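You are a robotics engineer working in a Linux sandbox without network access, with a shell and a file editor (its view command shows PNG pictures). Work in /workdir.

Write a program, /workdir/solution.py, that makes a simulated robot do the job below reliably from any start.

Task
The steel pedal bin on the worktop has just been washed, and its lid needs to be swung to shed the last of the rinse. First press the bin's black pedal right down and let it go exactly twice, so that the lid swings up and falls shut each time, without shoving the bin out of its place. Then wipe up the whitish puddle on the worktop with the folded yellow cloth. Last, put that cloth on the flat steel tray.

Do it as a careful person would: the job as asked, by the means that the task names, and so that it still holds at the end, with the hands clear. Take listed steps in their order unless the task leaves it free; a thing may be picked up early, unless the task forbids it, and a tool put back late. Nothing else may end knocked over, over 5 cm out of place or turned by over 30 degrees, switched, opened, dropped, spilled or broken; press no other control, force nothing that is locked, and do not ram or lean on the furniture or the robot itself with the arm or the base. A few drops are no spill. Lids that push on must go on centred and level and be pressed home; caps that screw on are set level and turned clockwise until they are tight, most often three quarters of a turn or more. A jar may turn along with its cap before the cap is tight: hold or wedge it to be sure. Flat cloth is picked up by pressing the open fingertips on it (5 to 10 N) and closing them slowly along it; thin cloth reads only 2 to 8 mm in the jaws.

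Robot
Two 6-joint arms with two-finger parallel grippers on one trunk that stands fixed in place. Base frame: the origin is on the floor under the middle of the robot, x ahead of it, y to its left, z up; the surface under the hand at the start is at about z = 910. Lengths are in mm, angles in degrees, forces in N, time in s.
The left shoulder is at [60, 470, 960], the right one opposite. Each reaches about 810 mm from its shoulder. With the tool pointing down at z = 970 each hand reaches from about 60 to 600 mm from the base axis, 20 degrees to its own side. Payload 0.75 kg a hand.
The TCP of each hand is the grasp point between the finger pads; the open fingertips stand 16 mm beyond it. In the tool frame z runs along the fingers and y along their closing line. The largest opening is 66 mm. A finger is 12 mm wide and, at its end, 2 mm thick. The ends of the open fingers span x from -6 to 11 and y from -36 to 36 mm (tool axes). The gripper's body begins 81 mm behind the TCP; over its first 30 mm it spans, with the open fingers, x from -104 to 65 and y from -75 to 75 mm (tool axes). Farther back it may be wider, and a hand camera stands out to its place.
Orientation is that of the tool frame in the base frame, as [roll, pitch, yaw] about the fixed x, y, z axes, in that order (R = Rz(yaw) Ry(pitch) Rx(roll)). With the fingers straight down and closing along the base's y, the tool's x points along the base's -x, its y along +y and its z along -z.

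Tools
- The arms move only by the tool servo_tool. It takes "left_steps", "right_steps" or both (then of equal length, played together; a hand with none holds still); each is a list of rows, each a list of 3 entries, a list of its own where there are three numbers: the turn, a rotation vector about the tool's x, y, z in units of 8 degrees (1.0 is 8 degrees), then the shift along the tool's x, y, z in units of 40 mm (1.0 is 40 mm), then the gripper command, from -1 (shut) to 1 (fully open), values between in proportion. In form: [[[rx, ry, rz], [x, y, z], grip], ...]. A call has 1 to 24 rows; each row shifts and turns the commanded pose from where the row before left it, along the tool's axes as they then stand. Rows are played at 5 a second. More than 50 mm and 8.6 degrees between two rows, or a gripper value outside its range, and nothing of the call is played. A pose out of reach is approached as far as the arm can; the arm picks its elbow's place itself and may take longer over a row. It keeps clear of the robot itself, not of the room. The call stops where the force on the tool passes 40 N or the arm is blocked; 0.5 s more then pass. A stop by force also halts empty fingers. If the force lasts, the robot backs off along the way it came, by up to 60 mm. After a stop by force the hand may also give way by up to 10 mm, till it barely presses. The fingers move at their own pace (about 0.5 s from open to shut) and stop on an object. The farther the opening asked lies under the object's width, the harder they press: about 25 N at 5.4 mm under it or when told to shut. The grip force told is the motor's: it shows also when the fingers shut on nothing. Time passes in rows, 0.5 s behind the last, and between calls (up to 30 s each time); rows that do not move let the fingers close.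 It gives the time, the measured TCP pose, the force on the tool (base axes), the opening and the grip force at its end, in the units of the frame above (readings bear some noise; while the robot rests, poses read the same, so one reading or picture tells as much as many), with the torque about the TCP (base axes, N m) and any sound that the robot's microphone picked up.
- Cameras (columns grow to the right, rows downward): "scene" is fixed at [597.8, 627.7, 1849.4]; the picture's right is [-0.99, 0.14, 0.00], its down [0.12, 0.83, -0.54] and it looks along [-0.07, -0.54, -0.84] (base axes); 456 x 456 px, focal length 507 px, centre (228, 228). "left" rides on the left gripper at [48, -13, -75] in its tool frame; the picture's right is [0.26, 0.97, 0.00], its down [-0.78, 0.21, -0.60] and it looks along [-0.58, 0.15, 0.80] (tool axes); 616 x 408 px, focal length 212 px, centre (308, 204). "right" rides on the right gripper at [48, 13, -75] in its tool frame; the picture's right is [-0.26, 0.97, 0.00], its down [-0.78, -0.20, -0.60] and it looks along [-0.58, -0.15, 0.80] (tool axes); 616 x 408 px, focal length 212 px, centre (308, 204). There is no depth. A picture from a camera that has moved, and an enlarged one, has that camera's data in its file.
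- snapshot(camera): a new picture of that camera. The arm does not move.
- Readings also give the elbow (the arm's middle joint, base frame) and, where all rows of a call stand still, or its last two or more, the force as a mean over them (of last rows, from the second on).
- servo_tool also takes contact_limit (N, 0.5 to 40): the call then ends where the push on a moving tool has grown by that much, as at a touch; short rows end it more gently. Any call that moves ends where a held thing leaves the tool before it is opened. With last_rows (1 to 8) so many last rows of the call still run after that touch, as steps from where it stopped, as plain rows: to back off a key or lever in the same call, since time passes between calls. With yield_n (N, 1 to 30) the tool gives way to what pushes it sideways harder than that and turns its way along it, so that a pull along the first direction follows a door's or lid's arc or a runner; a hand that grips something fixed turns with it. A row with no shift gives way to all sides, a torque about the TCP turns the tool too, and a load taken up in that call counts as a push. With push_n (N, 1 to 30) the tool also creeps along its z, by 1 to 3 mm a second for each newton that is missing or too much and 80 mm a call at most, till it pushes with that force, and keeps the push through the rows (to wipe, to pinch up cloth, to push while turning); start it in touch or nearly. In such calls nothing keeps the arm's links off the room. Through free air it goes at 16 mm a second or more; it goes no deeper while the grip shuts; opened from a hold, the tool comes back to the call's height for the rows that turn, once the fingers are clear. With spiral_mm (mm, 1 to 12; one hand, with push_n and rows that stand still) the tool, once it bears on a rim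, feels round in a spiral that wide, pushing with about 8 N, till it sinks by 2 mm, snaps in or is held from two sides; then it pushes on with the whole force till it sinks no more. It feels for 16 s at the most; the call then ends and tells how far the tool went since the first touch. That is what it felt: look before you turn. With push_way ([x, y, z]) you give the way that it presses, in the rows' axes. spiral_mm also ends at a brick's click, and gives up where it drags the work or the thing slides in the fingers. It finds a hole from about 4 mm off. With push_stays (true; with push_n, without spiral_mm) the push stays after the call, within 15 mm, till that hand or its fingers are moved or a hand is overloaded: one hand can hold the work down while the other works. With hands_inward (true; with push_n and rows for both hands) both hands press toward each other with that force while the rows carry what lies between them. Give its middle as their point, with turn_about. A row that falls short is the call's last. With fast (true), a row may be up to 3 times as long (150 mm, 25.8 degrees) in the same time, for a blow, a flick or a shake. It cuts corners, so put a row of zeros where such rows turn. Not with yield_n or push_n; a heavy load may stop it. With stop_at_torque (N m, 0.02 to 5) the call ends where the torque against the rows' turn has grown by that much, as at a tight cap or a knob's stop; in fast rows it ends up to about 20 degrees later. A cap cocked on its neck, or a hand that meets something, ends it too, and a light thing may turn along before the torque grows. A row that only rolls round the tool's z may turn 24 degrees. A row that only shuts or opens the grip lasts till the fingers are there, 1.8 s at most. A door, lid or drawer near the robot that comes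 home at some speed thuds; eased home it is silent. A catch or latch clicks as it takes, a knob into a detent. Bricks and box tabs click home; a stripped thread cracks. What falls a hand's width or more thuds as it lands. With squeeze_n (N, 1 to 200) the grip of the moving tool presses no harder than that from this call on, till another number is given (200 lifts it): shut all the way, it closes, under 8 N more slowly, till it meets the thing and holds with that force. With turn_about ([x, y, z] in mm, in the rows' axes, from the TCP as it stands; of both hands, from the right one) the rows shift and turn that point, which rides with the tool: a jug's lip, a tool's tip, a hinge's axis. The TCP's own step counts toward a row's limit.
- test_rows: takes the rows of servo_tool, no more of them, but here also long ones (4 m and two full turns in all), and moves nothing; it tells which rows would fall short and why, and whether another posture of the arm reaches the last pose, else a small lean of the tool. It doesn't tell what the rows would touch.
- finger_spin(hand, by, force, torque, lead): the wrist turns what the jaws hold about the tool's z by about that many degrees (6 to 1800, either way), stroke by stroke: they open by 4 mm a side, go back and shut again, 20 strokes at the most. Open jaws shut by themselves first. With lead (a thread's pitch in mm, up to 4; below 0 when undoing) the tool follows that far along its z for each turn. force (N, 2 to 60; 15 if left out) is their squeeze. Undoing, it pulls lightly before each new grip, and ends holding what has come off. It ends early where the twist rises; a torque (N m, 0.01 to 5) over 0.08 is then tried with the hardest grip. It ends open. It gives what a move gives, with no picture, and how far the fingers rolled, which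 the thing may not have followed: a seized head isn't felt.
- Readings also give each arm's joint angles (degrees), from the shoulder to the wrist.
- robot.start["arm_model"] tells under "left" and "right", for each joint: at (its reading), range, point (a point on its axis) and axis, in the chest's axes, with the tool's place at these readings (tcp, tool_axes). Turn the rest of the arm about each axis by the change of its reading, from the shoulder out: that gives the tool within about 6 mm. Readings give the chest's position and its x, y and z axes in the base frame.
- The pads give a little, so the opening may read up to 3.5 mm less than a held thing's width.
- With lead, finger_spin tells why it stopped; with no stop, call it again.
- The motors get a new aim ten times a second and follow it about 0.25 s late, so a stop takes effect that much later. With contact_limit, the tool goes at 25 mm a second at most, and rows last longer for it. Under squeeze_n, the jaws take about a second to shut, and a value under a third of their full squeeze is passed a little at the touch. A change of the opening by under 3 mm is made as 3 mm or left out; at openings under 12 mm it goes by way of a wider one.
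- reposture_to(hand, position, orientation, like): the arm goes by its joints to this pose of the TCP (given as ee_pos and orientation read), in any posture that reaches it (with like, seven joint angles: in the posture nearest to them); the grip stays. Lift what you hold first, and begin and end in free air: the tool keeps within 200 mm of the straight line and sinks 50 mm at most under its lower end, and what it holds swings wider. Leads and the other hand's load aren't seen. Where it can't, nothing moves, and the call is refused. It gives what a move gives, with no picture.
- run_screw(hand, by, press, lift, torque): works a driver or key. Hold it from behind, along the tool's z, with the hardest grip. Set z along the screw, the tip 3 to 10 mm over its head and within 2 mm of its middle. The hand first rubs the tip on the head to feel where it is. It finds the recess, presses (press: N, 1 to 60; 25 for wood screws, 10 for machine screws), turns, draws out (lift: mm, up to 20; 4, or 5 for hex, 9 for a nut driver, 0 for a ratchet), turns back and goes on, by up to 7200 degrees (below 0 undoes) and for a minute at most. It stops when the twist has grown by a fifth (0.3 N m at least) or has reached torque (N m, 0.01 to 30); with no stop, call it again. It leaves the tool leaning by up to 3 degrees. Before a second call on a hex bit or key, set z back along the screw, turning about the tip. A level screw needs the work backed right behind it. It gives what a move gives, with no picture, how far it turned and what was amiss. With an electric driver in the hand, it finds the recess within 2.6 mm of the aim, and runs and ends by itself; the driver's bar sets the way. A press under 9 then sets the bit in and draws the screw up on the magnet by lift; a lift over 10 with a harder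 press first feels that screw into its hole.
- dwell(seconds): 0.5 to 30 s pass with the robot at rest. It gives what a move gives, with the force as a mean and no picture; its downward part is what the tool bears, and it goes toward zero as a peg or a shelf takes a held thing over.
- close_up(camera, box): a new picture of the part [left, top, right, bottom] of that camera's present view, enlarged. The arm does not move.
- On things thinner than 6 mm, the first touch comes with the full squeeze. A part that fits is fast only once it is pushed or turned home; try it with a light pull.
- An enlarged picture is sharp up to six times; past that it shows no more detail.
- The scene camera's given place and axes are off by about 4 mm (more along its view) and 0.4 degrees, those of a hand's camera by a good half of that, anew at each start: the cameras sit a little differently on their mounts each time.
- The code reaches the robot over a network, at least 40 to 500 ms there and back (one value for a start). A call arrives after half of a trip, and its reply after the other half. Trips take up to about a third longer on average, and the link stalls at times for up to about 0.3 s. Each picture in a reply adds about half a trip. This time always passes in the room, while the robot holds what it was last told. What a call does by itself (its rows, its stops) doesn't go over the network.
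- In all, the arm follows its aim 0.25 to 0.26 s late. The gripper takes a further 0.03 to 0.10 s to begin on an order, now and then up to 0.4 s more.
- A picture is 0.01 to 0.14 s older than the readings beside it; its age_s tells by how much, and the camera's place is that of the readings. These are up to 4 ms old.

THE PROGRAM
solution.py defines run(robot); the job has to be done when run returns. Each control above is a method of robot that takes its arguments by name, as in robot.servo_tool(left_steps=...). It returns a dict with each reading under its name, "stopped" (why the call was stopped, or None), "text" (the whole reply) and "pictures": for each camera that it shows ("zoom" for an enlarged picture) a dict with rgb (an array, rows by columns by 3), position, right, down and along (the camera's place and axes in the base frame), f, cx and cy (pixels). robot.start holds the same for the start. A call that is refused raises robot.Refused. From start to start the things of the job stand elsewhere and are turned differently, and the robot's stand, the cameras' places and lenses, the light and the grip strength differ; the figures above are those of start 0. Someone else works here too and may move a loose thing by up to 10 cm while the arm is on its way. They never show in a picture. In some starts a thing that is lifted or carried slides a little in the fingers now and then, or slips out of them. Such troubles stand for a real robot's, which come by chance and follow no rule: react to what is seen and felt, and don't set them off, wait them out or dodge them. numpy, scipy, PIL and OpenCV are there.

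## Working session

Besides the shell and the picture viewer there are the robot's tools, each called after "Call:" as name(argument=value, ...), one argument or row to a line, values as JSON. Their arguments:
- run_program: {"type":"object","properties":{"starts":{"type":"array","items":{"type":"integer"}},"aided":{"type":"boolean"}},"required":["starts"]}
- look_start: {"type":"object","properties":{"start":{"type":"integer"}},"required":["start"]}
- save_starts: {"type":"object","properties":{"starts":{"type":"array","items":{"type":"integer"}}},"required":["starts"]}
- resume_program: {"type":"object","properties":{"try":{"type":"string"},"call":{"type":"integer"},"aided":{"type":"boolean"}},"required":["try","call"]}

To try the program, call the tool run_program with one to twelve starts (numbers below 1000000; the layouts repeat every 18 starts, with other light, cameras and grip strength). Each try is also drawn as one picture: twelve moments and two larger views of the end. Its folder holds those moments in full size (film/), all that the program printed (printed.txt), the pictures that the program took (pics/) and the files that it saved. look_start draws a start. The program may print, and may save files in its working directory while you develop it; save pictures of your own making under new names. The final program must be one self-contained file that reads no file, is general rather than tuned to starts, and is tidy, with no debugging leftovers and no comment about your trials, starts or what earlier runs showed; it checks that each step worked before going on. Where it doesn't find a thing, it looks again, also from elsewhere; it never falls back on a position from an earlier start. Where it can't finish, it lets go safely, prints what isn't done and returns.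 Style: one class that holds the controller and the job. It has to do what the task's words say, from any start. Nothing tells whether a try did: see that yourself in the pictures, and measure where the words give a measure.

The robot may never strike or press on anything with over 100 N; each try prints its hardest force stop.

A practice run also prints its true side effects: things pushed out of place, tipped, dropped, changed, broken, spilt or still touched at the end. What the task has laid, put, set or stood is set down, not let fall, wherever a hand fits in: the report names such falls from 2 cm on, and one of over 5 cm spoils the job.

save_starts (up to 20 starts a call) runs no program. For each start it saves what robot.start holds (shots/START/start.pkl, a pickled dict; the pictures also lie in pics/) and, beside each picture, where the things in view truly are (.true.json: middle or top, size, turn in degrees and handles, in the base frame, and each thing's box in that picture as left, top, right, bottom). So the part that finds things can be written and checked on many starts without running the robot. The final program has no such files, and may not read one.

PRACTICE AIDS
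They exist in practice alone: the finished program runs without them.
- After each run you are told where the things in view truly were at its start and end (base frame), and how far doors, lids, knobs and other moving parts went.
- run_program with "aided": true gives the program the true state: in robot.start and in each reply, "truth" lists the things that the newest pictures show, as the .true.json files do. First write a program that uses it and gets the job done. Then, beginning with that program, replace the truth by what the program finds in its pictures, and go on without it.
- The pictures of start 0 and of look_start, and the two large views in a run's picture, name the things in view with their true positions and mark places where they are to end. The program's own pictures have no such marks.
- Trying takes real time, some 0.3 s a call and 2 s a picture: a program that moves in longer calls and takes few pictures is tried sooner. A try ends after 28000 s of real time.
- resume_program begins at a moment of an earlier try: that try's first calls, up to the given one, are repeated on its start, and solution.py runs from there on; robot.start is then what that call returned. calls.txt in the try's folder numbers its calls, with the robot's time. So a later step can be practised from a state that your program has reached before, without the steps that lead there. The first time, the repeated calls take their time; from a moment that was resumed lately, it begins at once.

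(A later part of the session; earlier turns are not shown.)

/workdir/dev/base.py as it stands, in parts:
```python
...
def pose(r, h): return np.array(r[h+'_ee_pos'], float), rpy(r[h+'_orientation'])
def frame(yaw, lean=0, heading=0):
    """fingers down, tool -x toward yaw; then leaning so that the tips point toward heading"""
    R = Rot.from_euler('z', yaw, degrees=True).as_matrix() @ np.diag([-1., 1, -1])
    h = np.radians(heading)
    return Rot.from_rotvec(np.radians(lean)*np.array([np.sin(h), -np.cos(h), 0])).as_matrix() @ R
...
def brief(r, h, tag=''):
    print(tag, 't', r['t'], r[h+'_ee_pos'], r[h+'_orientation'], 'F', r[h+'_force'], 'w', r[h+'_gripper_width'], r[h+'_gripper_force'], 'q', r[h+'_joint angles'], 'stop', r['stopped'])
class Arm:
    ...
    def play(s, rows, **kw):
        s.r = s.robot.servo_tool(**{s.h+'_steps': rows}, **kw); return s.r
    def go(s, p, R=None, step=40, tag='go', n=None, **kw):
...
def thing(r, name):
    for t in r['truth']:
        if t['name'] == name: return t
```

```bash
cd /workdir; cut -c1-230 runs/003_start0/printed.txt | grep -v -E '^(left_|right_|chest|\[\{)' ; ls runs/003_start0/pics | grep png
cat > dev/mont.py <<'EOF'
import sys,glob
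from PIL import Image, ImageDraw
out=sys.argv[1]; cols=int(sys.argv[2]); sc=float(sys.argv[3]); fs=sys.argv[4:]
ims=[Image.open(f).convert('RGB') for f in fs]
w=int(max(i.width for i in ims)*sc); h=int(max(i.height for i in ims)*sc)
M=Image.new('RGB',(w*cols,h*((len(ims)+cols-1)//cols)))
for k,(f,i) in enumerate(zip(fs,ims)):
    i=i.resize((int(i.width*sc),int(i.height*sc)),Image.LANCZOS)
    ImageDraw.Draw(i).text((3,3),'/'.join(f.split('/')[-3:]).replace('pics/','').replace('.png',''),fill=(0,255,255))
    M.paste(i,(w*(k%cols),h*(k//cols)))
M.save(out)
EOF
python3 dev/mont.py t.png 4 0.7 $(ls runs/003_start0/pics/*.png | grep -v /000)
```

```text
go [ 300. -450. 1130.] t 2.1 [303.8, -450.4, 1127.7] [-179.6, -0.5, 179.9] F [11.1, 0.1, 7.8] w 66.0 0.0 q [4.9, -19.9, 0.0, 97.4, -0.3, 103.1, 4.8] stop None
go [ 400. -150. 1060.] t 4.8 [395.7, -155.3, 1054.9] [-178.1, 44.5, -178.9] F [-6.8, -10.9, -3.0] w 0.0 18.5 q [58.4, 3.9, 0.0, 97.3, -43.8, 61.2, 73.8] stop None
go [ 531.7 -150.   990.3] t 7.2 [528.0, -153.5, 985.9] [-178.1, 44.7, -178.8] F [-13.2, -9.8, -0.3] w 0.0 18.2 q [44.3, 22.7, 0.0, 84.0, -43.0, 47.7, 66.3] stop None
down [ 531.7 -150.   986.3] t 9.4 [530.2, -151.6, 985.2] [-178.7, 45.2, -179.0] F [-1.5, -0.5, 4.6] w 0.0 18.1 q [44.3, 23.0, 0.0, 83.9, -43.6, 46.9, 67.0] stop None
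       -0.0 -0.0
down [ 531.7 -150.   982.3] t 10.4 [531.2, -150.7, 982.7] [-178.9, 45.4, -179.3] F [0.3, 2.1, 6.6] w 0.0 18.2 q [44.3, 23.3, 0.0, 83.9, -43.9, 46.6, 67.6] stop None
       -0.0 -0.0
down [ 531.7 -150.   978.3] t 11.5 [530.9, -151.2, 979.4] [-179.0, 45.4, -179.4] F [1.3, 1.6, 6.8] w 0.0 18.4 q [44.3, 23.4, 0.0, 84.4, -44.3, 46.1, 68.3] stop None
       -0.0 -0.0
down [ 531.7 -150.   974.3] t 12.6 [531.6, -150.8, 974.8] [-178.9, 45.4, -179.3] F [1.3, 1.9, 5.7] w 0.0 17.8 q [44.3, 23.8, 0.0, 84.7, -44.8, 45.7, 68.9] stop None
       -0.0 -0.0
down [ 531.7 -150.   970.3] t 13.7 [531.9, -150.7, 972.4] [-179.0, 45.6, -179.3] F [1.1, 3.6, 8.7] w 0.0 18.5 q [44.3, 23.9, 0.0, 85.1, -45.5, 45.1, 69.6] stop None
       0.0 -0.0
down [ 531.7 -150.   966.3] t 14.7 [532.3, -150.2, 972.3] [-179.1, 46.0, -179.3] F [2.8, 3.3, 8.7] w 0.0 18.0 q [44.3, 23.9, 0.0, 85.3, -46.1, 44.7, 70.2] stop None
       0.0 -0.0
down [ 531.7 -150.   962.3] t 16.0 [533.1, -149.7, 972.3] [-179.4, 46.5, -179.3] F [2.1, 3.4, 11.5] w 0.0 18.3 q [44.3, 24.0, 0.0, 85.6, -46.9, 44.1, 70.9] stop None
       0.0 -0.0
down [ 531.7 -150.   958.3] t 17.0 [534.1, -149.3, 972.0] [-179.7, 47.0, -179.4] F [4.3, 5.9, 14.3] w 0.0 18.2 q [44.3, 24.0, 0.0, 85.9, -47.7, 43.5, 71.7] stop None
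       0.0 -0.0
down [ 531.7 -150.   954.3] t 18.0 [534.8, -148.8, 972.0] [-179.9, 47.4, -179.4] F [5.3, 6.3, 14.7] w 0.0 18.1 q [44.3, 24.0, 0.0, 86.1, -48.2, 43.1, 72.2] stop None
       0.0 0.0
down [ 531.7 -150.   950.3] t 19.1 [535.3, -148.7, 971.9] [179.8, 47.7, -179.6] F [3.5, 5.5, 18.0] w 0.0 18.1 q [44.3, 24.0, 0.0, 86.2, -48.7, 42.7, 72.8] stop None
       0.0 0.0
down [ 531.7 -150.   946.3] t 20.2 [535.7, -148.7, 971.6] [179.5, 47.9, -179.9] F [3.7, 4.7, 17.9] w 0.0 17.9 q [44.3, 24.0, 0.0, 86.4, -49.2, 42.5, 73.4] stop None
       0.1 0.6
down [ 531.7 -150.   942.3] t 21.3 [536.2, -148.2, 970.5] [179.2, 48.2, -180.0] F [3.0, 4.6, 19.0] w 0.0 18.5 q [44.3, 24.0, 0.0, 86.7, -49.8, 41.9, 74.1] stop None
       0.3 2.9
down [ 531.7 -150.   938.3] t 22.3 [536.5, -148.1, 967.3] [179.1, 48.3, 179.9] F [2.6, 3.1, 20.3] w 0.0 18.0 q [44.3, 24.2, 0.0, 87.1, -50.4, 41.5, 74.8] stop None
       1.0 10.3
down [ 531.7 -150.   934.3] t 23.4 [535.7, -148.8, 961.8] [179.1, 48.2, 179.9] F [1.5, 3.9, 19.0] w 0.0 18.1 q [44.3, 24.5, 0.0, 87.6, -51.0, 41.1, 75.8] stop None
       2.2 23.2
down [ 531.7 -150.   930.3] t 24.5 [536.1, -148.6, 953.8] [179.7, 47.8, -179.8] F [2.9, 2.8, 16.5] w 0.0 17.8 q [44.2, 25.3, 0.0, 87.7, -51.3, 40.9, 76.2] stop None
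     ['heard: click']
       4.1 42.6
down [ 531.7 -150.   926.3] t 25.6 [536.5, -149.0, 944.7] [179.9, 47.4, -179.7] F [6.0, 5.2, 13.1] w 0.0 18.6 q [44.2, 26.2, 0.0, 88.0, -51.7, 40.3, 77.0] stop None
       6.2 None
down [ 531.7 -150.   922.3] t 26.6 [536.7, -148.9, 943.1] [179.9, 47.5, -179.7] F [2.7, 4.6, 17.1] w 0.0 17.7 q [44.2, 26.3, 0.0, 88.2, -52.3, 40.1, 77.7] stop None
       6.5 None
down [ 531.7 -150.   918.3] t 27.6 [536.8, -148.8, 942.9] [179.9, 47.8, -179.7] F [-0.8, 3.2, 20.8] w 0.0 18.1 q [44.2, 26.3, 0.0, 88.4, -52.9, 40.0, 78.3] stop None
       6.5 None
down [ 531.7 -150.   914.3] t 28.7 [536.8, -148.8, 942.6] [179.8, 48.1, -179.8] F [-3.7, 1.3, 23.7] w 0.0 18.5 q [44.3, 26.3, 0.0, 88.6, -53.6, 39.8, 78.9] stop None
       6.5 None
down [ 531.7 -150.   910.3] t 29.8 [536.8, -148.6, 942.5] [179.7, 48.4, -179.9] F [-6.3, -0.1, 27.1] w 0.0 18.4 q [44.3, 26.3, 0.0, 88.8, -54.2, 39.6, 79.7] stop None
       6.5 None
down [ 531.7 -150.   906.3] t 30.9 [537.3, -148.3, 942.4] [179.4, 48.8, 180.0] F [-8.0, 0.8, 29.8] w 0.0 18.6 q [44.3, 26.3, 0.0, 89.1, -55.0, 39.2, 80.4] stop None
       6.5 None
down [ 531.7 -150.   902.3] t 32.0 [537.3, -148.3, 942.2] [179.2, 49.2, 179.9] F [-7.7, 2.8, 31.4] w 0.0 18.4 q [44.4, 26.3, 0.0, 89.4, -55.9, 38.9, 81.3] stop None
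       6.5 None
go [ 537.3 -148.3 1022.2] t 35.1 [530.0, -152.8, 955.0] [-176.4, 43.6, -177.4] F [0.1, 1.1, -7.3] w 0.0 18.0 q [44.2, 25.5, 0.0, 85.1, -44.5, 45.8, 68.2] stop None
: [44.2, 23.9, 0.0, 84.8, -44.5, 46.0, 68.1]
heard: thud
0
9
go [ 387.3 -298.3 1072.2] t 41.8 [382.7, -299.0, 1027.3] [-178.1, 44.8, -178.5] F [8.1, 9.3, -0.5] w 0.0 18.0 q [43.7, -17.4, 0.0, 125.9, -44.1, 45.7, 67.4] stop None
go [ 476.  197. 1000.] t 44.1 [472.4, 196.4, 1003.1] [-179.6, -0.2, 147.0] F [-18.1, 12.6, -7.5] w 66.0 0.0 q [33.4, 28.6, 0.0, 59.9, 0.4, 91.8, 0.4] stop None
go [476. 197. 960.] t 45.7 [475.8, 195.4, 968.5] [-179.6, 0.5, 146.9] F [3.6, -2.6, 6.3] w 66.0 0.0 q [33.3, 29.1, 0.0, 65.6, 0.4, 84.8, 0.1] stop None
go [476. 197. 915.] t 48.3 [476.1, 195.8, 948.2] [-179.5, 0.6, 146.8] F [-3.3, 2.2, -2.9] w 66.0 0.1 q [33.2, 29.5, 0.0, 68.9, 0.5, 81.0, -0.2] stop stopped in row 9 (left hand): the force on the tool changed by as much as was ask
     ["stopped in row 9 (left hand): the force on the tool changed by as much as was asked; the commanded pose now lies on the row's line, as far along as the tool got"]
push t 51.3 [477.3, 195.4, 948.3] [-179.6, 1.0, 146.6] F [11.1, -7.3, 18.8] w 66.0 0.2 q [33.2, 29.5, 0.0, 69.0, 0.4, 80.6, -0.3] stop None
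t: 51.3
left joints allow a turn about the tool's z of: [170.0, -170.0]
pinch t 55.2 [474.2, 190.5, 947.3] [-179.0, 1.2, 146.5] F [-2.4, -1.0, 9.7] w 0.0 19.2 q [33.6, 29.4, 0.0, 69.3, 1.0, 80.2, -0.1] stop None
t: 55.2
left joints allow a turn about the tool's z of: [170.0, -170.0]
go [474.2 190.5 987.3] t 58.1 [474.6, 195.8, 973.6] [-179.4, -0.4, 146.8] F [-13.6, 9.0, -6.1] w 0.0 19.4 q [33.2, 29.4, 0.0, 64.2, 0.6, 86.8, -0.1] stop None
go [ 474.2  190.5 1087.3] t 61.1 [474.9, 197.4, 1077.4] [-179.5, 0.4, 146.8] F [-21.2, 14.1, -13.7] w 0.0 20.0 q [33.1, 32.3, 0.0, 39.1, 0.5, 108.2, 0.0] stop None
go [ 474.2  190.5 1087.3] t 64.2 [478.3, 196.9, 1066.0] [-179.8, 43.3, 146.9] F [14.9, -8.4, 4.0] w 0.0 19.7 q [33.1, 1.3, 0.0, 97.7, 0.4, 37.7, -0.4] stop None
000_left.png
000_right.png
000_scene.png
005_right.png
006_scene.png
033_right.png
034_scene.png
040_scene.png
043_left.png
047_left.png
048_zoom.png
052_left.png
053_zoom.png
056_left.png
057_zoom.png
059_left.png
060_zoom.png
063_left.png
064_zoom.png
```

View /workdir/t.png

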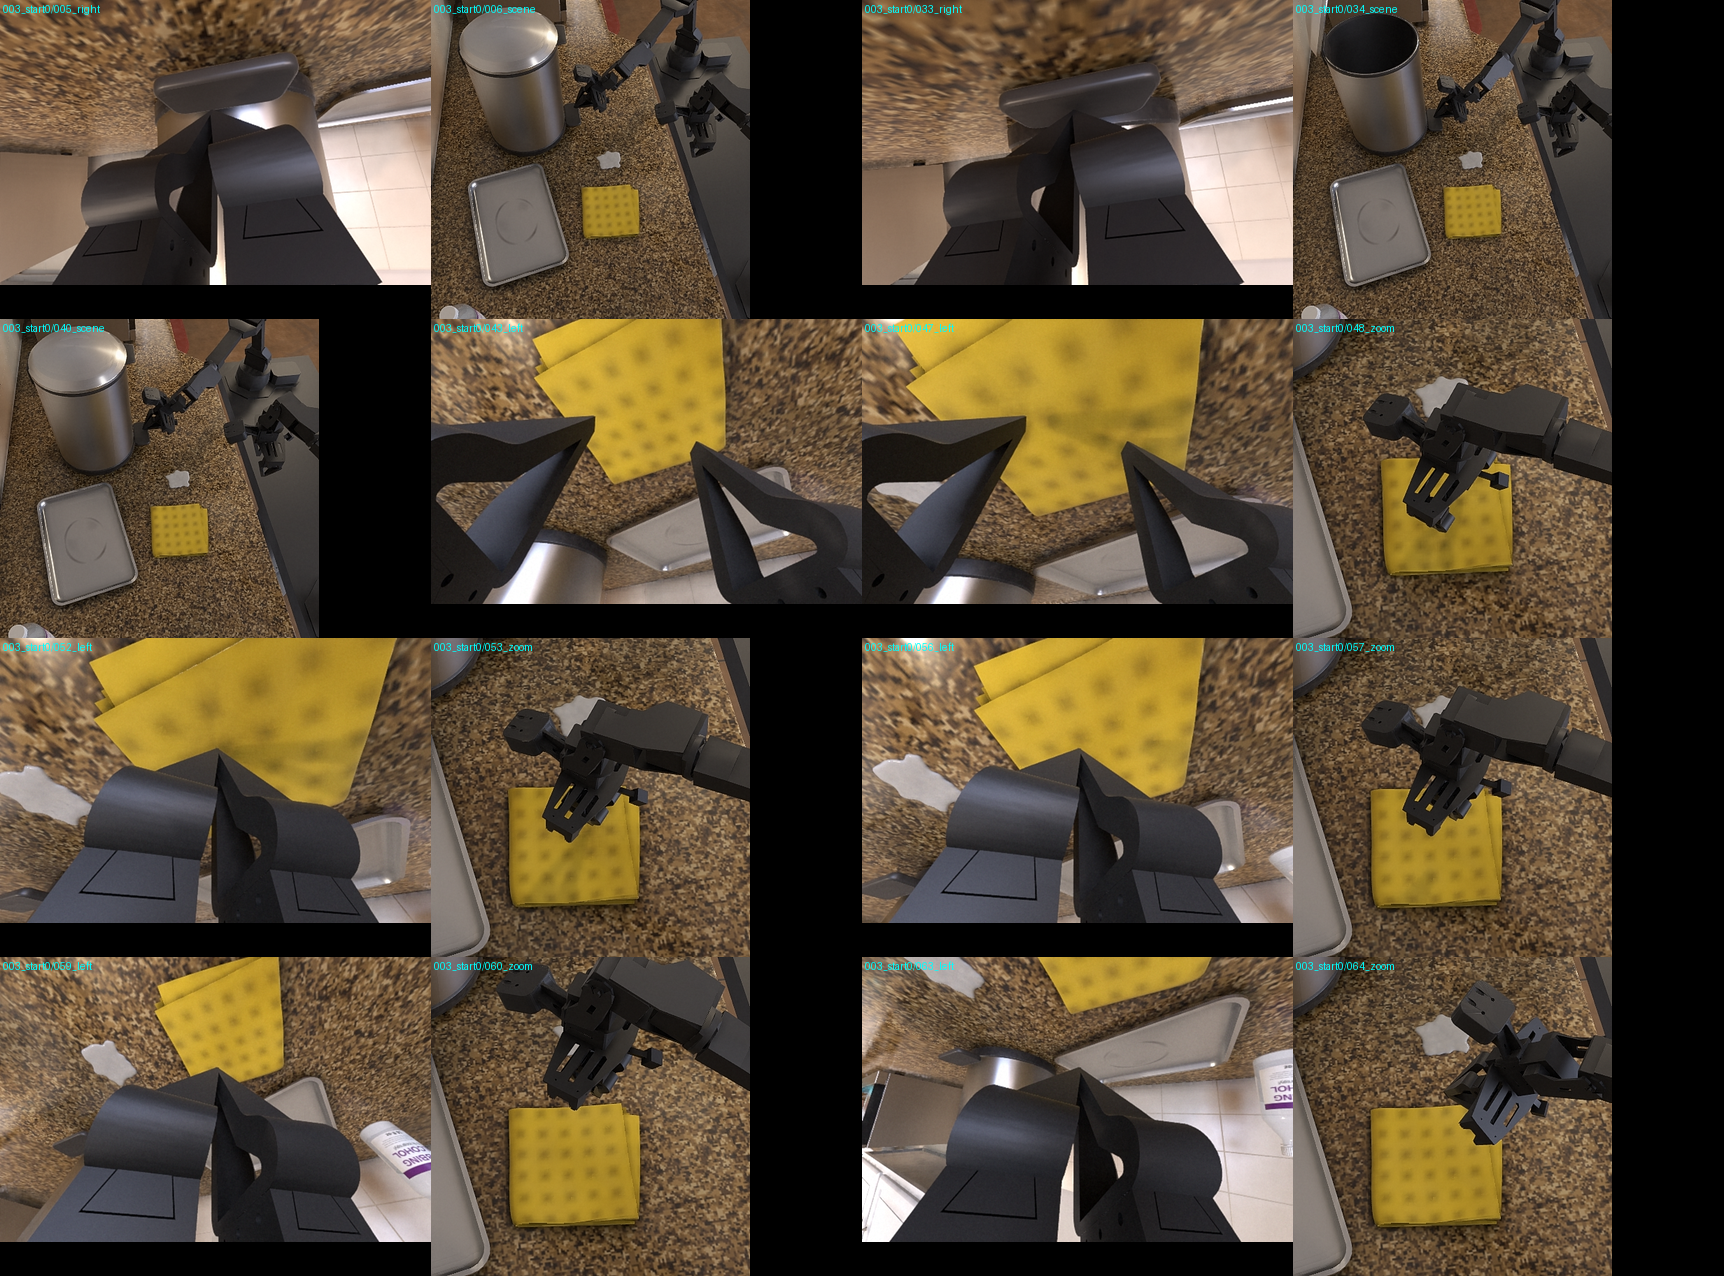

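```bash
cd /workdir; cat dev/base.py > solution.py; cat >> solution.py <<'EOF'
def run(robot):
    L = Arm(robot,'left')
    r = robot.start
    for (tilt, push, n) in [(0,12,20),(3,8,20),(-3,8,20),(0,20,20)]:
        cl = thing(r,'folded cleaning cloth'); print('=====',tilt,push,n,cl)
        c = np.array(cl['centre'])
        head = np.degrees(np.arctan2(c[1]-470,c[0]-60))
        L.grip=1
        R = frame(head) @ Rot.from_euler('x',tilt,degrees=True).as_matrix()
        L.go([c[0],c[1],1000], R)
        L.go([c[0],c[1],950], step=15)
        r = L.play([[[0,0,0],[0,0,0],1]]*10, push_n=push); brief(r,'left','push'); print(r['left_wrist_torque'])
        robot.snapshot(camera='left')
        for gs in np.array_split(np.linspace(0.9,-1,n),2):
            r = L.play([[[0,0,0],[0,0,0],float(g)] for g in gs]+[[[0,0,0],[0,0,0],float(gs[-1])]]*2, push_n=push); brief(r,'left','pinch'); print(thing(r,'folded cleaning cloth'))
            robot.snapshot(camera='left')
        L.grip=-1
        L.p,_ = pose(r,'left')
        r=L.go(L.p+[0,0,100], step=10)
        L.p,_ = pose(r,'left')
        r=robot.snapshot(camera='left'); print(thing(r,'folded cleaning cloth'))
        if L.r['left_gripper_width']>1: break
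    robot.close_up(camera='scene', box=[160,180,360,380])
EOF
```

```text
(no output)
```

Call:
run_program(
  starts=[0],
  aided=true,
)

```text
start 0: the program ran to its end; ended at 73 s after 41 calls; force stops 0; side effects: none; picture: runs/004_start0/film.png
truly, at the start (base frame, mm): pedal middle [550.0, -150.0, 949.0], turned to -0.0 degrees (shut 0.0, open 6.0); folded cleaning cloth middle [476.0, 197.0, 920.0], turned -95.0 degrees; steel serving tray middle [747.0, 191.0, 919.0], turned -169.0 degrees; microwave door middle [528.0, -913.0, 1064.0], turned to 0.0 degrees (shut 0.0, open 100.0); cutlery drawer middle [553.0, -776.0, 757.0], slid to 0.0 (shut 0.0, open 360.0)
truly, at the end (base frame, mm): pedal middle [550.0, -150.0, 949.0], turned to -0.0 degrees (shut 0.0, open 6.0); folded cleaning cloth middle [512.0, 230.0, 920.0], turned -97.0 degrees; steel serving tray middle [747.0, 191.0, 919.0], turned -169.0 degrees; microwave door middle [528.0, -913.0, 1064.0], turned to 0.0 degrees (shut 0.0, open 100.0); cutlery drawer middle [553.0, -776.0, 757.0], slid to 0.0 (shut 0.0, open 360.0); pedal bin middle [700.0, -150.0, 1082.0], turned -90.0 degrees; rubbing alcohol bottle middle [851.0, 460.0, 1009.0], turned -95.0 degrees; rubbing alcohol bottle cap middle [851.0, 460.0, 1103.0], turned -95.0 degrees
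truly, parts that move: pedal turns from 0 (shut) to 6 (open) degrees: -0 at the start, -0 to -0 on the way, -0 at the end; microwave door turns from 0 (shut) to 100 (open) degrees: 0 at the start, 0 to 0 on the way, 0 at the end; cutlery drawer slides from 0 (shut) to 360 (open) mm: 0 at the start, 0 to 0 on the way, 0 at the end; towel drawer slides from 0 (shut) to 360 (open) mm: 0 at the start, 0 to 0 on the way, 0 at the end; gadget drawer slides from 0 (shut) to 360 (open) mm: 0 at the start, 0 to 0 on the way, 0 at the end
[34.6, 30.3, 0.0, 67.3, -2.5, 82.0, 1.4] stop None
[0.0, 0.67, -0.07]
pinch t 46.5 [475.9, 188.2, 948.4] [177.7, 1.3, 146.4] F [4.5, -5.5, 12.4] w 33.2 0.3 q [35.0, 29.9, 0.0, 68.3, -2.4, 80.6, 1.7] stop None
{'name': 'folded cleaning cloth', 'centre': [485.0, 198.0, 921.0], 'size': [161.0, 168.0, 20.0], 'yaw': -96.0, 'tilt': 0, 'foot_top_z': [909.0, 932.0]}
pinch t 50.4 [476.3, 188.1, 946.8] [177.7, 1.5, 146.4] F [7.3, -7.4, 21.2] w 0.0 19.9 q [35.0, 29.9, 0.0, 68.6, -2.3, 80.2, 1.8] stop None
{'name': 'folded cleaning cloth', 'centre': [496.0, 210.0, 921.0], 'size': [161.0, 168.0, 20.0], 'yaw': -96.0, 'tilt': 0, 'foot_top_z': [909.0, 934.0]}
go [ 476.3  188.1 1046.8] t 53.8 [476.1, 193.3, 1029.9] [177.5, 0.2, 146.6] F [-21.1, 14.6, -9.8] w 0.0 20.0 q [34.6, 30.1, 0.0, 52.2, -2.6, 97.6, 0.9] stop None
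{'name': 'folded cleaning cloth', 'centre': [495.0, 211.0, 920.0], 'size': [161.0, 168.0, 20.0], 'yaw': -96.0, 'tilt': 0, 'foot_top_z': [909.0, 931.0]}
===== 0 20 20 {'name': 'folded cleaning cloth', 'centre': [495.0, 211.0, 920.0], 'size': [161.0, 168.0, 20.0], 'yaw': -96.0, 'tilt': 0, 'foot_top_z': [909.0, 931.0]}
go [ 495.  211. 1000.] t 55.8 [495.1, 209.5, 1004.2] [-179.6, 0.5, 149.5] F [4.3, -3.9, 8.1] w 66.0 0.1 q [30.7, 31.2, 0.0, 55.3, 0.4, 93.1, 0.2] stop None
go [495. 211. 950.] t 57.5 [495.9, 209.3, 954.8] [-179.5, 0.5, 149.4] F [3.4, -3.0, 6.5] w 66.0 0.0 q [30.7, 31.6, 0.0, 64.1, 0.5, 83.9, 0.0] stop None
push t 60.4 [498.0, 208.3, 947.9] [-179.3, 2.3, 149.0] F [9.1, -4.9, 27.2] w 65.8 0.1 q [30.6, 30.8, 0.0, 66.8, 0.8, 80.1, -0.6] stop None
[-0.02, 1.07, -0.2]
pinch t 64.1 [493.9, 199.4, 947.5] [-178.5, 3.1, 148.8] F [-5.6, -0.7, 23.4] w 34.2 1.7 q [31.3, 30.5, 0.0, 67.3, 1.5, 79.1, -0.2] stop None
{'name': 'folded cleaning cloth', 'centre': [503.0, 213.0, 922.0], 'size': [161.0, 168.0, 20.0], 'yaw': -97.0, 'tilt': 0, 'foot_top_z': [909.0, 936.0]}
pinch t 68.0 [494.4, 197.2, 947.1] [-178.4, 3.7, 148.6] F [-0.6, -6.8, 27.5] w 0.0 18.0 q [31.5, 30.4, 0.0, 67.6, 1.6, 78.3, -0.2] stop None
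{'name': 'folded cleaning cloth', 'centre': [512.0, 222.0, 922.0], 'size': [161.0, 168.0, 20.0], 'yaw': -97.0, 'tilt': 0, 'foot_top_z': [908.0, 936.0]}
go [ 494.4  197.2 1047.1] t 71.3 [495.1, 210.7, 1015.9] [-179.5, 0.2, 149.2] F [-20.8, 12.7, -9.3] w 0.0 18.3 q [30.6, 31.5, 0.0, 52.6, 0.5, 95.8, -0.2] stop None
{'name': 'folded cleaning cloth', 'centre': [512.0, 230.0, 920.0], 'size': [161.0, 168.0, 20.0], 'yaw': -97.0, 'tilt': 0, 'foot_top_z': [909.0, 931.0]}
```

```bash
cd /workdir; cut -c1-200 runs/004_start0/printed.txt | sed "s/'name': 'folded cleaning cloth', //"; python3 dev/mont.py t.png 4 0.7 $(ls runs/004_start0/pics/*left.png | grep -v /000)
```

```text
===== 0 12 20 {'centre': [476.0, 197.0, 920.0], 'size': [161.0, 168.0, 20.0], 'yaw': -95.0, 'tilt': 0, 'foot_top_z': [909.0, 931.0]}
go [ 476.  197. 1000.] t 2.1 [472.3, 197.8, 1003.0] [-179.7, -0.6, 146.8] F [-17.2, 12.0, -5.4] w 66.0 0.1 q [33.3, 28.7, 0.0, 59.8, 0.3, 92.1, 0.1] stop None
go [476. 197. 950.] t 3.8 [475.5, 196.3, 957.7] [-179.7, 0.4, 146.7] F [2.6, -2.7, 6.3] w 66.0 0.0 q [33.2, 29.2, 0.0, 67.6, 0.3, 82.8, -0.1] stop None
push t 6.6 [477.0, 195.4, 948.2] [-179.5, 1.5, 146.4] F [5.4, -3.7, 19.1] w 66.0 0.1 q [33.2, 29.1, 0.0, 69.6, 0.5, 79.9, -0.6] stop None
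[0.06, 0.76, -0.09]
pinch t 10.4 [473.6, 189.0, 947.7] [-178.6, 2.0, 146.4] F [-6.9, 1.0, 11.5] w 34.0 1.3 q [33.6, 28.8, 0.0, 70.2, 1.4, 79.0, -0.3] stop None
{'centre': [484.0, 201.0, 922.0], 'size': [161.0, 168.0, 20.0], 'yaw': -96.0, 'tilt': 0, 'foot_top_z': [909.0, 936.0]}
pinch t 14.6 [473.9, 188.9, 947.5] [-178.9, 2.5, 146.3] F [-12.2, 3.2, 13.0] w 0.0 19.9 q [33.8, 28.6, 0.0, 70.7, 1.1, 78.3, -0.2] stop None
{'centre': [495.0, 212.0, 921.0], 'size': [161.0, 168.0, 20.0], 'yaw': -96.0, 'tilt': 0, 'foot_top_z': [909.0, 934.0]}
go [ 473.9  188.9 1047.5] t 18.1 [474.9, 197.6, 1027.3] [-179.2, 0.1, 146.8] F [-19.7, 12.4, -9.6] w 0.0 19.3 q [33.0, 29.1, 0.0, 54.4, 0.8, 96.5, -0.2] stop None
{'centre': [494.0, 216.0, 920.0], 'size': [161.0, 168.0, 20.0], 'yaw': -96.0, 'tilt': 0, 'foot_top_z': [909.0, 931.0]}
===== 3 8 20 {'centre': [494.0, 216.0, 920.0], 'size': [161.0, 168.0, 20.0], 'yaw': -96.0, 'tilt': 0, 'foot_top_z': [909.0, 931.0]}
go [ 494.  216. 1000.] t 20.3 [494.5, 214.3, 1002.9] [-176.7, 0.3, 149.6] F [6.1, -3.9, 6.6] w 65.6 0.0 q [29.2, 30.6, 0.0, 56.7, 3.3, 92.5, -1.1] stop None
go [494. 216. 950.] t 22.0 [495.3, 214.9, 956.8] [-176.7, 0.5, 149.7] F [3.4, -0.5, 6.2] w 65.6 0.0 q [29.1, 30.8, 0.0, 65.2, 3.3, 83.7, -1.6] stop None
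push t 24.9 [496.2, 214.6, 948.1] [-176.8, 1.1, 149.8] F [6.3, -2.9, 15.1] w 65.4 0.1 q [29.1, 30.8, 0.0, 66.9, 3.2, 81.4, -1.6] stop None
[0.66, 0.28, 0.07]
pinch t 28.8 [500.0, 218.7, 947.7] [-177.1, 1.7, 149.9] F [14.1, -4.8, 21.2] w 33.6 1.7 q [28.6, 30.6, 0.0, 67.3, 3.0, 80.6, -2.0] stop None
{'centre': [489.0, 208.0, 920.0], 'size': [161.0, 168.0, 20.0], 'yaw': -96.0, 'tilt': 0, 'foot_top_z': [909.0, 932.0]}
pinch t 32.9 [500.6, 219.3, 947.4] [-177.0, 1.8, 149.9] F [3.1, 2.5, 15.1] w 0.0 17.3 q [28.5, 30.6, 0.0, 67.3, 3.0, 80.5, -2.1] stop None
{'centre': [480.0, 195.0, 920.0], 'size': [161.0, 168.0, 20.0], 'yaw': -96.0, 'tilt': 0, 'foot_top_z': [909.0, 932.0]}
go [ 500.6  219.3 1047.4] t 36.6 [494.5, 216.3, 1034.4] [-176.4, 0.2, 149.4] F [-21.6, 12.4, -9.7] w 0.0 17.1 q [28.8, 31.2, 0.0, 49.5, 3.6, 99.1, -1.2] stop None
{'centre': [477.0, 194.0, 920.0], 'size': [161.0, 168.0, 20.0], 'yaw': -95.0, 'tilt': 0, 'foot_top_z': [909.0, 931.0]}
===== -3 8 20 {'centre': [477.0, 194.0, 920.0], 'size': [161.0, 168.0, 20.0], 'yaw': -95.0, 'tilt': 0, 'foot_top_z': [909.0, 931.0]}
go [ 477.  194. 1000.] t 38.3 [478.2, 192.5, 987.9] [177.6, -1.5, 146.6] F [18.8, -12.1, 6.0] w 65.8 0.0 q [34.5, 31.4, 0.0, 58.2, -2.3, 92.0, 1.0] stop None
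go [477. 194. 950.] t 40.0 [477.6, 192.5, 949.3] [177.5, -0.2, 146.5] F [15.8, -9.2, 11.5] w 65.6 0.0 q [34.6, 30.8, 0.0, 66.5, -2.5, 83.0, 1.4] stop None
push t 42.8 [477.6, 192.4, 949.3] [177.5, 0.5, 146.5] F [14.6, -8.8, 15.0] w 65.6 0.0 q [34.6, 30.3, 0.0, 67.3, -2.5, 82.0, 1.4] stop None
[0.0, 0.67, -0.07]
pinch t 46.5 [475.9, 188.2, 948.4] [177.7, 1.3, 146.4] F [4.5, -5.5, 12.4] w 33.2 0.3 q [35.0, 29.9, 0.0, 68.3, -2.4, 80.6, 1.7] stop None
{'centre': [485.0, 198.0, 921.0], 'size': [161.0, 168.0, 20.0], 'yaw': -96.0, 'tilt': 0, 'foot_top_z': [909.0, 932.0]}
pinch t 50.4 [476.3, 188.1, 946.8] [177.7, 1.5, 146.4] F [7.3, -7.4, 21.2] w 0.0 19.9 q [35.0, 29.9, 0.0, 68.6, -2.3, 80.2, 1.8] stop None
{'centre': [496.0, 210.0, 921.0], 'size': [161.0, 168.0, 20.0], 'yaw': -96.0, 'tilt': 0, 'foot_top_z': [909.0, 934.0]}
go [ 476.3  188.1 1046.8] t 53.8 [476.1, 193.3, 1029.9] [177.5, 0.2, 146.6] F [-21.1, 14.6, -9.8] w 0.0 20.0 q [34.6, 30.1, 0.0, 52.2, -2.6, 97.6, 0.9] stop None
{'centre': [495.0, 211.0, 920.0], 'size': [161.0, 168.0, 20.0], 'yaw': -96.0, 'tilt': 0, 'foot_top_z': [909.0, 931.0]}
===== 0 20 20 {'centre': [495.0, 211.0, 920.0], 'size': [161.0, 168.0, 20.0], 'yaw': -96.0, 'tilt': 0, 'foot_top_z': [909.0, 931.0]}
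go [ 495.  211. 1000.] t 55.8 [495.1, 209.5, 1004.2] [-179.6, 0.5, 149.5] F [4.3, -3.9, 8.1] w 66.0 0.1 q [30.7, 31.2, 0.0, 55.3, 0.4, 93.1, 0.2] stop None
go [495. 211. 950.] t 57.5 [495.9, 209.3, 954.8] [-179.5, 0.5, 149.4] F [3.4, -3.0, 6.5] w 66.0 0.0 q [30.7, 31.6, 0.0, 64.1, 0.5, 83.9, 0.0] stop None
push t 60.4 [498.0, 208.3, 947.9] [-179.3, 2.3, 149.0] F [9.1, -4.9, 27.2] w 65.8 0.1 q [30.6, 30.8, 0.0, 66.8, 0.8, 80.1, -0.6] stop None
[-0.02, 1.07, -0.2]
pinch t 64.1 [493.9, 199.4, 947.5] [-178.5, 3.1, 148.8] F [-5.6, -0.7, 23.4] w 34.2 1.7 q [31.3, 30.5, 0.0, 67.3, 1.5, 79.1, -0.2] stop None
{'centre': [503.0, 213.0, 922.0], 'size': [161.0, 168.0, 20.0], 'yaw': -97.0, 'tilt': 0, 'foot_top_z': [909.0, 936.0]}
pinch t 68.0 [494.4, 197.2, 947.1] [-178.4, 3.7, 148.6] F [-0.6, -6.8, 27.5] w 0.0 18.0 q [31.5, 30.4, 0.0, 67.6, 1.6, 78.3, -0.2] stop None
{'centre': [512.0, 222.0, 922.0], 'size': [161.0, 168.0, 20.0], 'yaw': -97.0, 'tilt': 0, 'foot_top_z': [908.0, 936.0]}
go [ 494.4  197.2 1047.1] t 71.3 [495.1, 210.7, 1015.9] [-179.5, 0.2, 149.2] F [-20.8, 12.7, -9.3] w 0.0 18.3 q [30.6, 31.5, 0.0, 52.6, 0.5, 95.8, -0.2] stop None
{'centre': [512.0, 230.0, 920.0], 'size': [161.0, 168.0, 20.0], 'yaw': -97.0, 'tilt': 0, 'foot_top_z': [909.0, 931.0]}
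```

View /workdir/t.png

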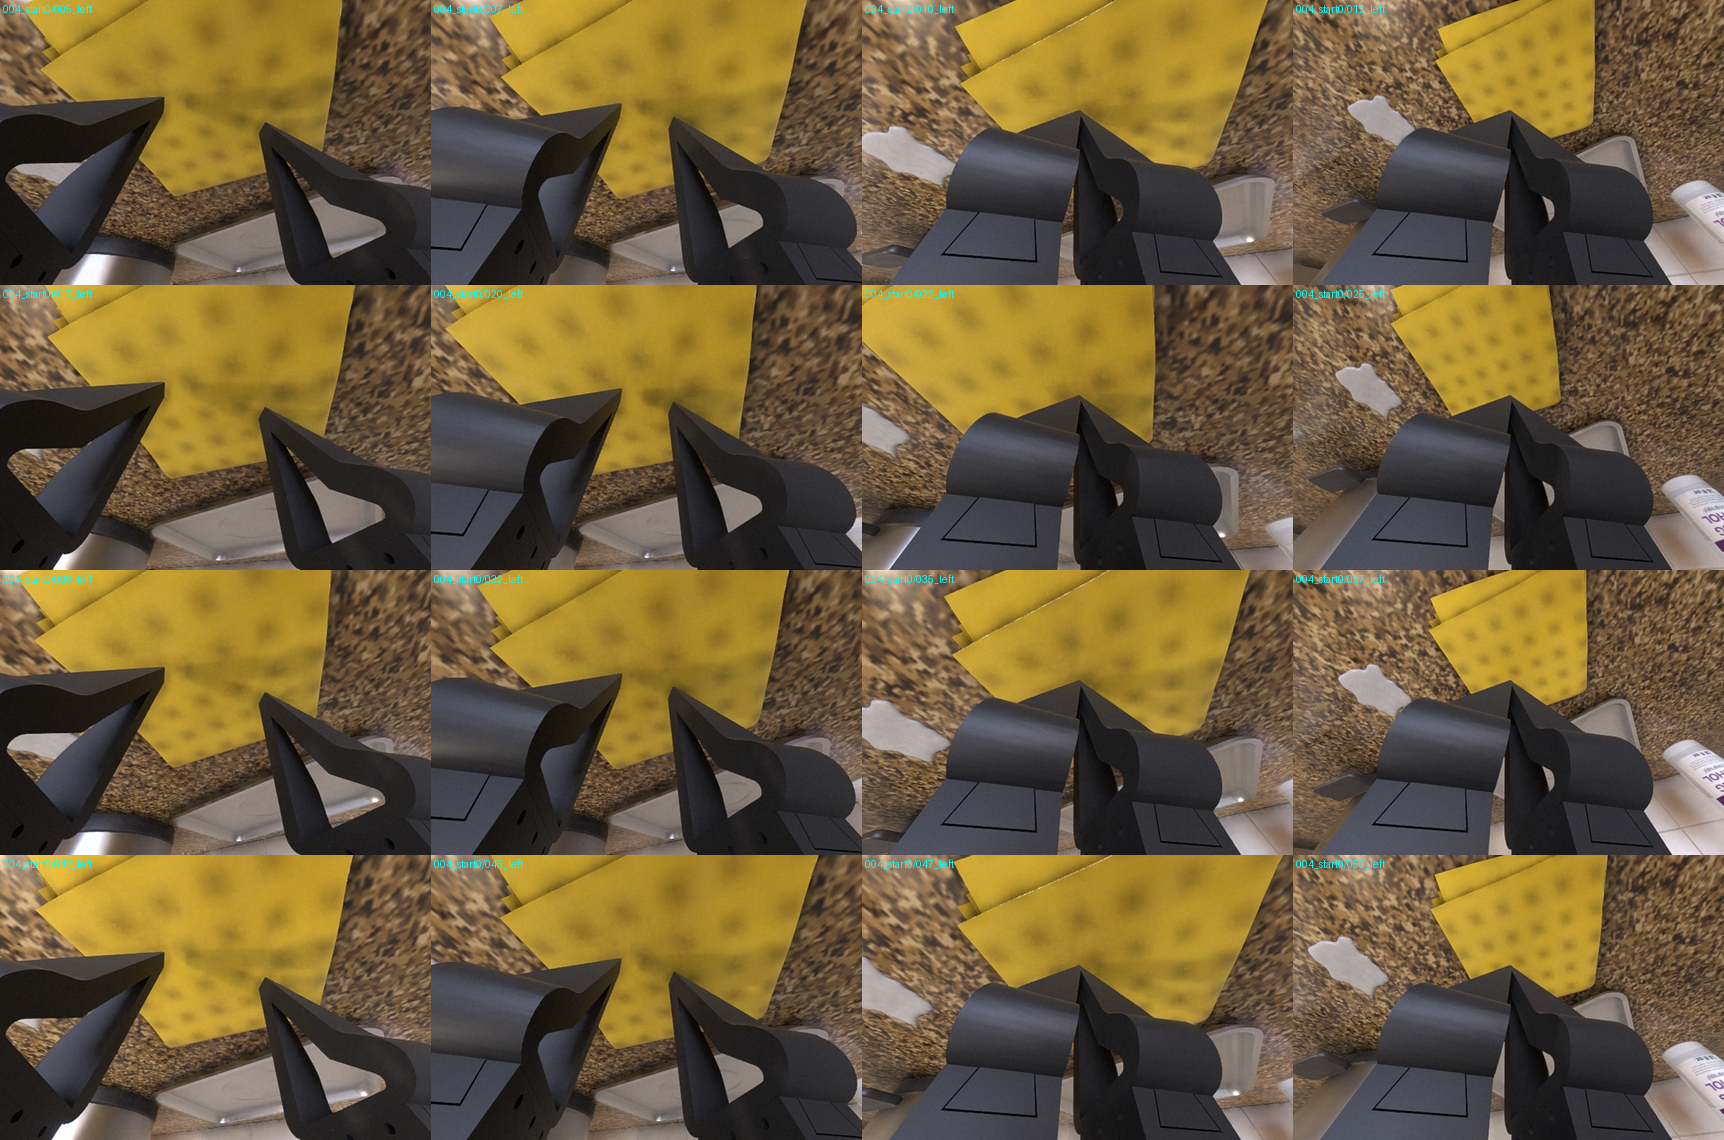

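```bash
cd /workdir; cat dev/base.py > solution.py; cat >> solution.py <<'EOF'
def run(robot):
    L = Arm(robot,'left')
    r = robot.start
    for (k, push, n) in [(0,8,20),(1,8,20),(0,15,20),(1,15,20)]:
        cl = thing(r,'folded cleaning cloth'); print('=====',k,push,n,cl)
        c = np.array(cl['centre'])
        head = np.degrees(np.arctan2(c[1]-470,c[0]-60))
        yaw = (cl['yaw']+45)%90-45 - 90*k
        L.grip=1
        R = frame(yaw)
        L.go([c[0],c[1],1000], R)
        r=L.go([c[0],c[1],952], step=15)
        t0 = L.R.T@np.array(r['left_wrist_torque']); print('free torque', t0)
        r = L.play([[[0,0,0],[0,0,0],1]]*10, push_n=push); brief(r,'left','push'); 
        for it in range(8):
            tq = L.R.T@np.array(r['left_wrist_torque']); print('torque', tq)
            if abs(tq[0])<0.08: break
            d = float(np.clip(tq[0]*2.5,-1,1))
            r = L.play([[[d/8,0,0],[0,0,0],1]]+[[[0,0,0],[0,0,0],1]]*3, push_n=push); brief(r,'left',f'roll {d}')
            L.R = L.R@Rot.from_euler('x',d,degrees=True).as_matrix()
        robot.snapshot(camera='left')
        for gs in np.array_split(np.linspace(0.9,-1,n),3):
            r = L.play([[[0,0,0],[0,0,0],float(g)] for g in gs]+[[[0,0,0],[0,0,0],float(gs[-1])]]*2, push_n=push); brief(r,'left','pinch'); print(thing(r,'folded cleaning cloth'),L.R.T@np.array(r['left_wrist_torque']))
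            robot.snapshot(camera='left')
        L.grip=-1
        L.p,_ = pose(r,'left')
        r=L.go(L.p+[0,0,100], step=10)
        L.p,_ = pose(r,'left')
        r=robot.snapshot(camera='left'); print(thing(r,'folded cleaning cloth'))
        if L.r['left_gripper_width']>1: break
    robot.close_up(camera='scene', box=[160,180,360,380])
EOF
```

```text
(no output)
```

Call:
run_program(
  starts=[0],
  aided=true,
)

```text
start 0: the program ran to its end; ended at 130 s after 69 calls; force stops 0; side effects: spare rag was laid on the spill, not wiped over it; picture: runs/005_start0/film.png
truly, at the start (base frame, mm): pedal middle [550.0, -150.0, 949.0], turned to -0.0 degrees (shut 0.0, open 6.0); folded cleaning cloth middle [476.0, 197.0, 920.0], turned -95.0 degrees; steel serving tray middle [747.0, 191.0, 919.0], turned -169.0 degrees; microwave door middle [528.0, -913.0, 1064.0], turned to 0.0 degrees (shut 0.0, open 100.0); cutlery drawer middle [553.0, -776.0, 757.0], slid to 0.0 (shut 0.0, open 360.0)
truly, at the end (base frame, mm): pedal middle [550.0, -150.0, 949.0], turned to -0.0 degrees (shut 0.0, open 6.0); folded cleaning cloth middle [419.0, 221.0, 920.0], turned -96.0 degrees; steel serving tray middle [747.0, 191.0, 919.0], turned -169.0 degrees; microwave door middle [528.0, -913.0, 1064.0], turned to 0.0 degrees (shut 0.0, open 100.0); cutlery drawer middle [553.0, -776.0, 757.0], slid to 0.0 (shut 0.0, open 360.0); pedal bin middle [700.0, -150.0, 1082.0], turned -90.0 degrees
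truly, parts that move: pedal turns from 0 (shut) to 6 (open) degrees: -0 at the start, -0 to -0 on the way, -0 at the end; microwave door turns from 0 (shut) to 100 (open) degrees: 0 at the start, 0 to 0 on the way, 0 at the end; cutlery drawer slides from 0 (shut) to 360 (open) mm: 0 at the start, 0 to 0 on the way, 0 at the end; towel drawer slides from 0 (shut) to 360 (open) mm: 0 at the start, 0 to 0 on the way, 0 at the end; gadget drawer slides from 0 (shut) to 360 (open) mm: 0 at the start, 0 to 0 on the way, 0 at the end
q [33.0, 22.9, 0.0, 79.8, 1.0, 76.3, -63.4] stop None
torque [1.06195777 0.44463435 0.08453398]
roll 1.0 t 101.3 [451.1, 212.6, 947.3] [-179.7, 1.5, 83.9] F [-9.5, 7.1, 22.5] w 66.0 0.8 q [32.7, 23.4, 0.0, 79.0, 1.5, 77.2, -63.7] stop None
torque [0.85050997 0.34773992 0.08191296]
roll 1.0 t 103.1 [452.1, 212.3, 947.3] [-179.0, 1.6, 83.9] F [-7.8, 5.5, 23.5] w 64.8 0.1 q [32.5, 24.0, 0.0, 78.1, 1.9, 78.1, -64.0] stop None
torque [-0.32825229  0.41557905 -0.02906012]
roll -0.8206307131113821 t 104.8 [453.0, 211.2, 947.2] [-179.4, 1.9, 84.1] F [-4.8, 2.9, 17.2] w 64.8 0.1 q [32.5, 23.9, 0.0, 78.2, 1.9, 77.5, -63.9] stop None
torque [-0.83432308 -0.09648471 -0.05473301]
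roll -1.0 t 106.5 [453.4, 211.0, 947.4] [-179.9, 1.7, 84.1] F [5.4, -2.3, 21.9] w 66.0 0.2 q [32.7, 23.7, 0.0, 78.5, 1.6, 77.1, -63.6] stop None
torque [ 0.45067071 -0.01376719  0.09058906]
roll 1.0 t 108.2 [452.9, 211.2, 947.3] [-179.7, 1.8, 84.1] F [-0.4, 0.7, 22.1] w 65.0 0.1 q [32.6, 23.8, 0.0, 78.4, 1.7, 77.3, -63.7] stop None
torque [0.91591534 0.49117032 0.06285546]
roll 1.0 t 109.9 [453.1, 211.0, 947.3] [-179.2, 1.6, 84.1] F [-3.1, 3.0, 23.5] w 65.4 0.1 q [32.6, 24.2, 0.0, 77.8, 1.8, 78.1, -63.7] stop None
pinch t 113.9 [455.8, 210.7, 947.0] [-179.4, 1.8, 84.1] F [5.9, -1.8, 26.3] w 44.4 2.8 q [32.4, 24.5, 0.0, 77.4, 1.9, 77.9, -63.9] stop None
{'name': 'folded cleaning cloth', 'centre': [446.0, 212.0, 921.0], 'size': [161.0, 168.0, 20.0], 'yaw': -96.0, 'tilt': 0, 'foot_top_z': [909.0, 933.0]} [0.01514161 0.24638095 0.08226274]
pinch t 117.6 [456.3, 210.7, 947.1] [-179.5, 1.8, 84.1] F [0.8, 1.5, 20.7] w 21.4 4.5 q [32.4, 24.5, 0.0, 77.3, 1.8, 77.8, -63.9] stop None
{'name': 'folded cleaning cloth', 'centre': [438.0, 214.0, 921.0], 'size': [161.0, 168.0, 20.0], 'yaw': -95.0, 'tilt': 0, 'foot_top_z': [909.0, 934.0]} [-0.5208249   0.11840935  0.04148074]
pinch t 125.4 [456.3, 210.6, 947.0] [-179.3, 1.7, 84.2] F [6.8, -3.6, 24.4] w 0.0 19.9 q [32.4, 24.7, 0.0, 77.1, 1.9, 78.1, -63.8] stop None
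{'name': 'folded cleaning cloth', 'centre': [426.0, 217.0, 921.0], 'size': [161.0, 168.0, 20.0], 'yaw': -96.0, 'tilt': 0, 'foot_top_z': [909.0, 933.0]} [-0.27533028  0.06186162  0.03558621]
go [ 456.3  210.6 1047. ] t 128.8 [449.2, 213.7, 1015.1] [-175.0, 0.0, 84.1] F [-10.7, 7.1, -8.5] w 0.0 19.9 q [32.4, 25.2, 0.0, 63.3, 2.2, 96.0, -63.4] stop None
{'name': 'folded cleaning cloth', 'centre': [419.0, 221.0, 920.0], 'size': [161.0, 168.0, 20.0], 'yaw': -96.0, 'tilt': 0, 'foot_top_z': [909.0, 931.0]}
```

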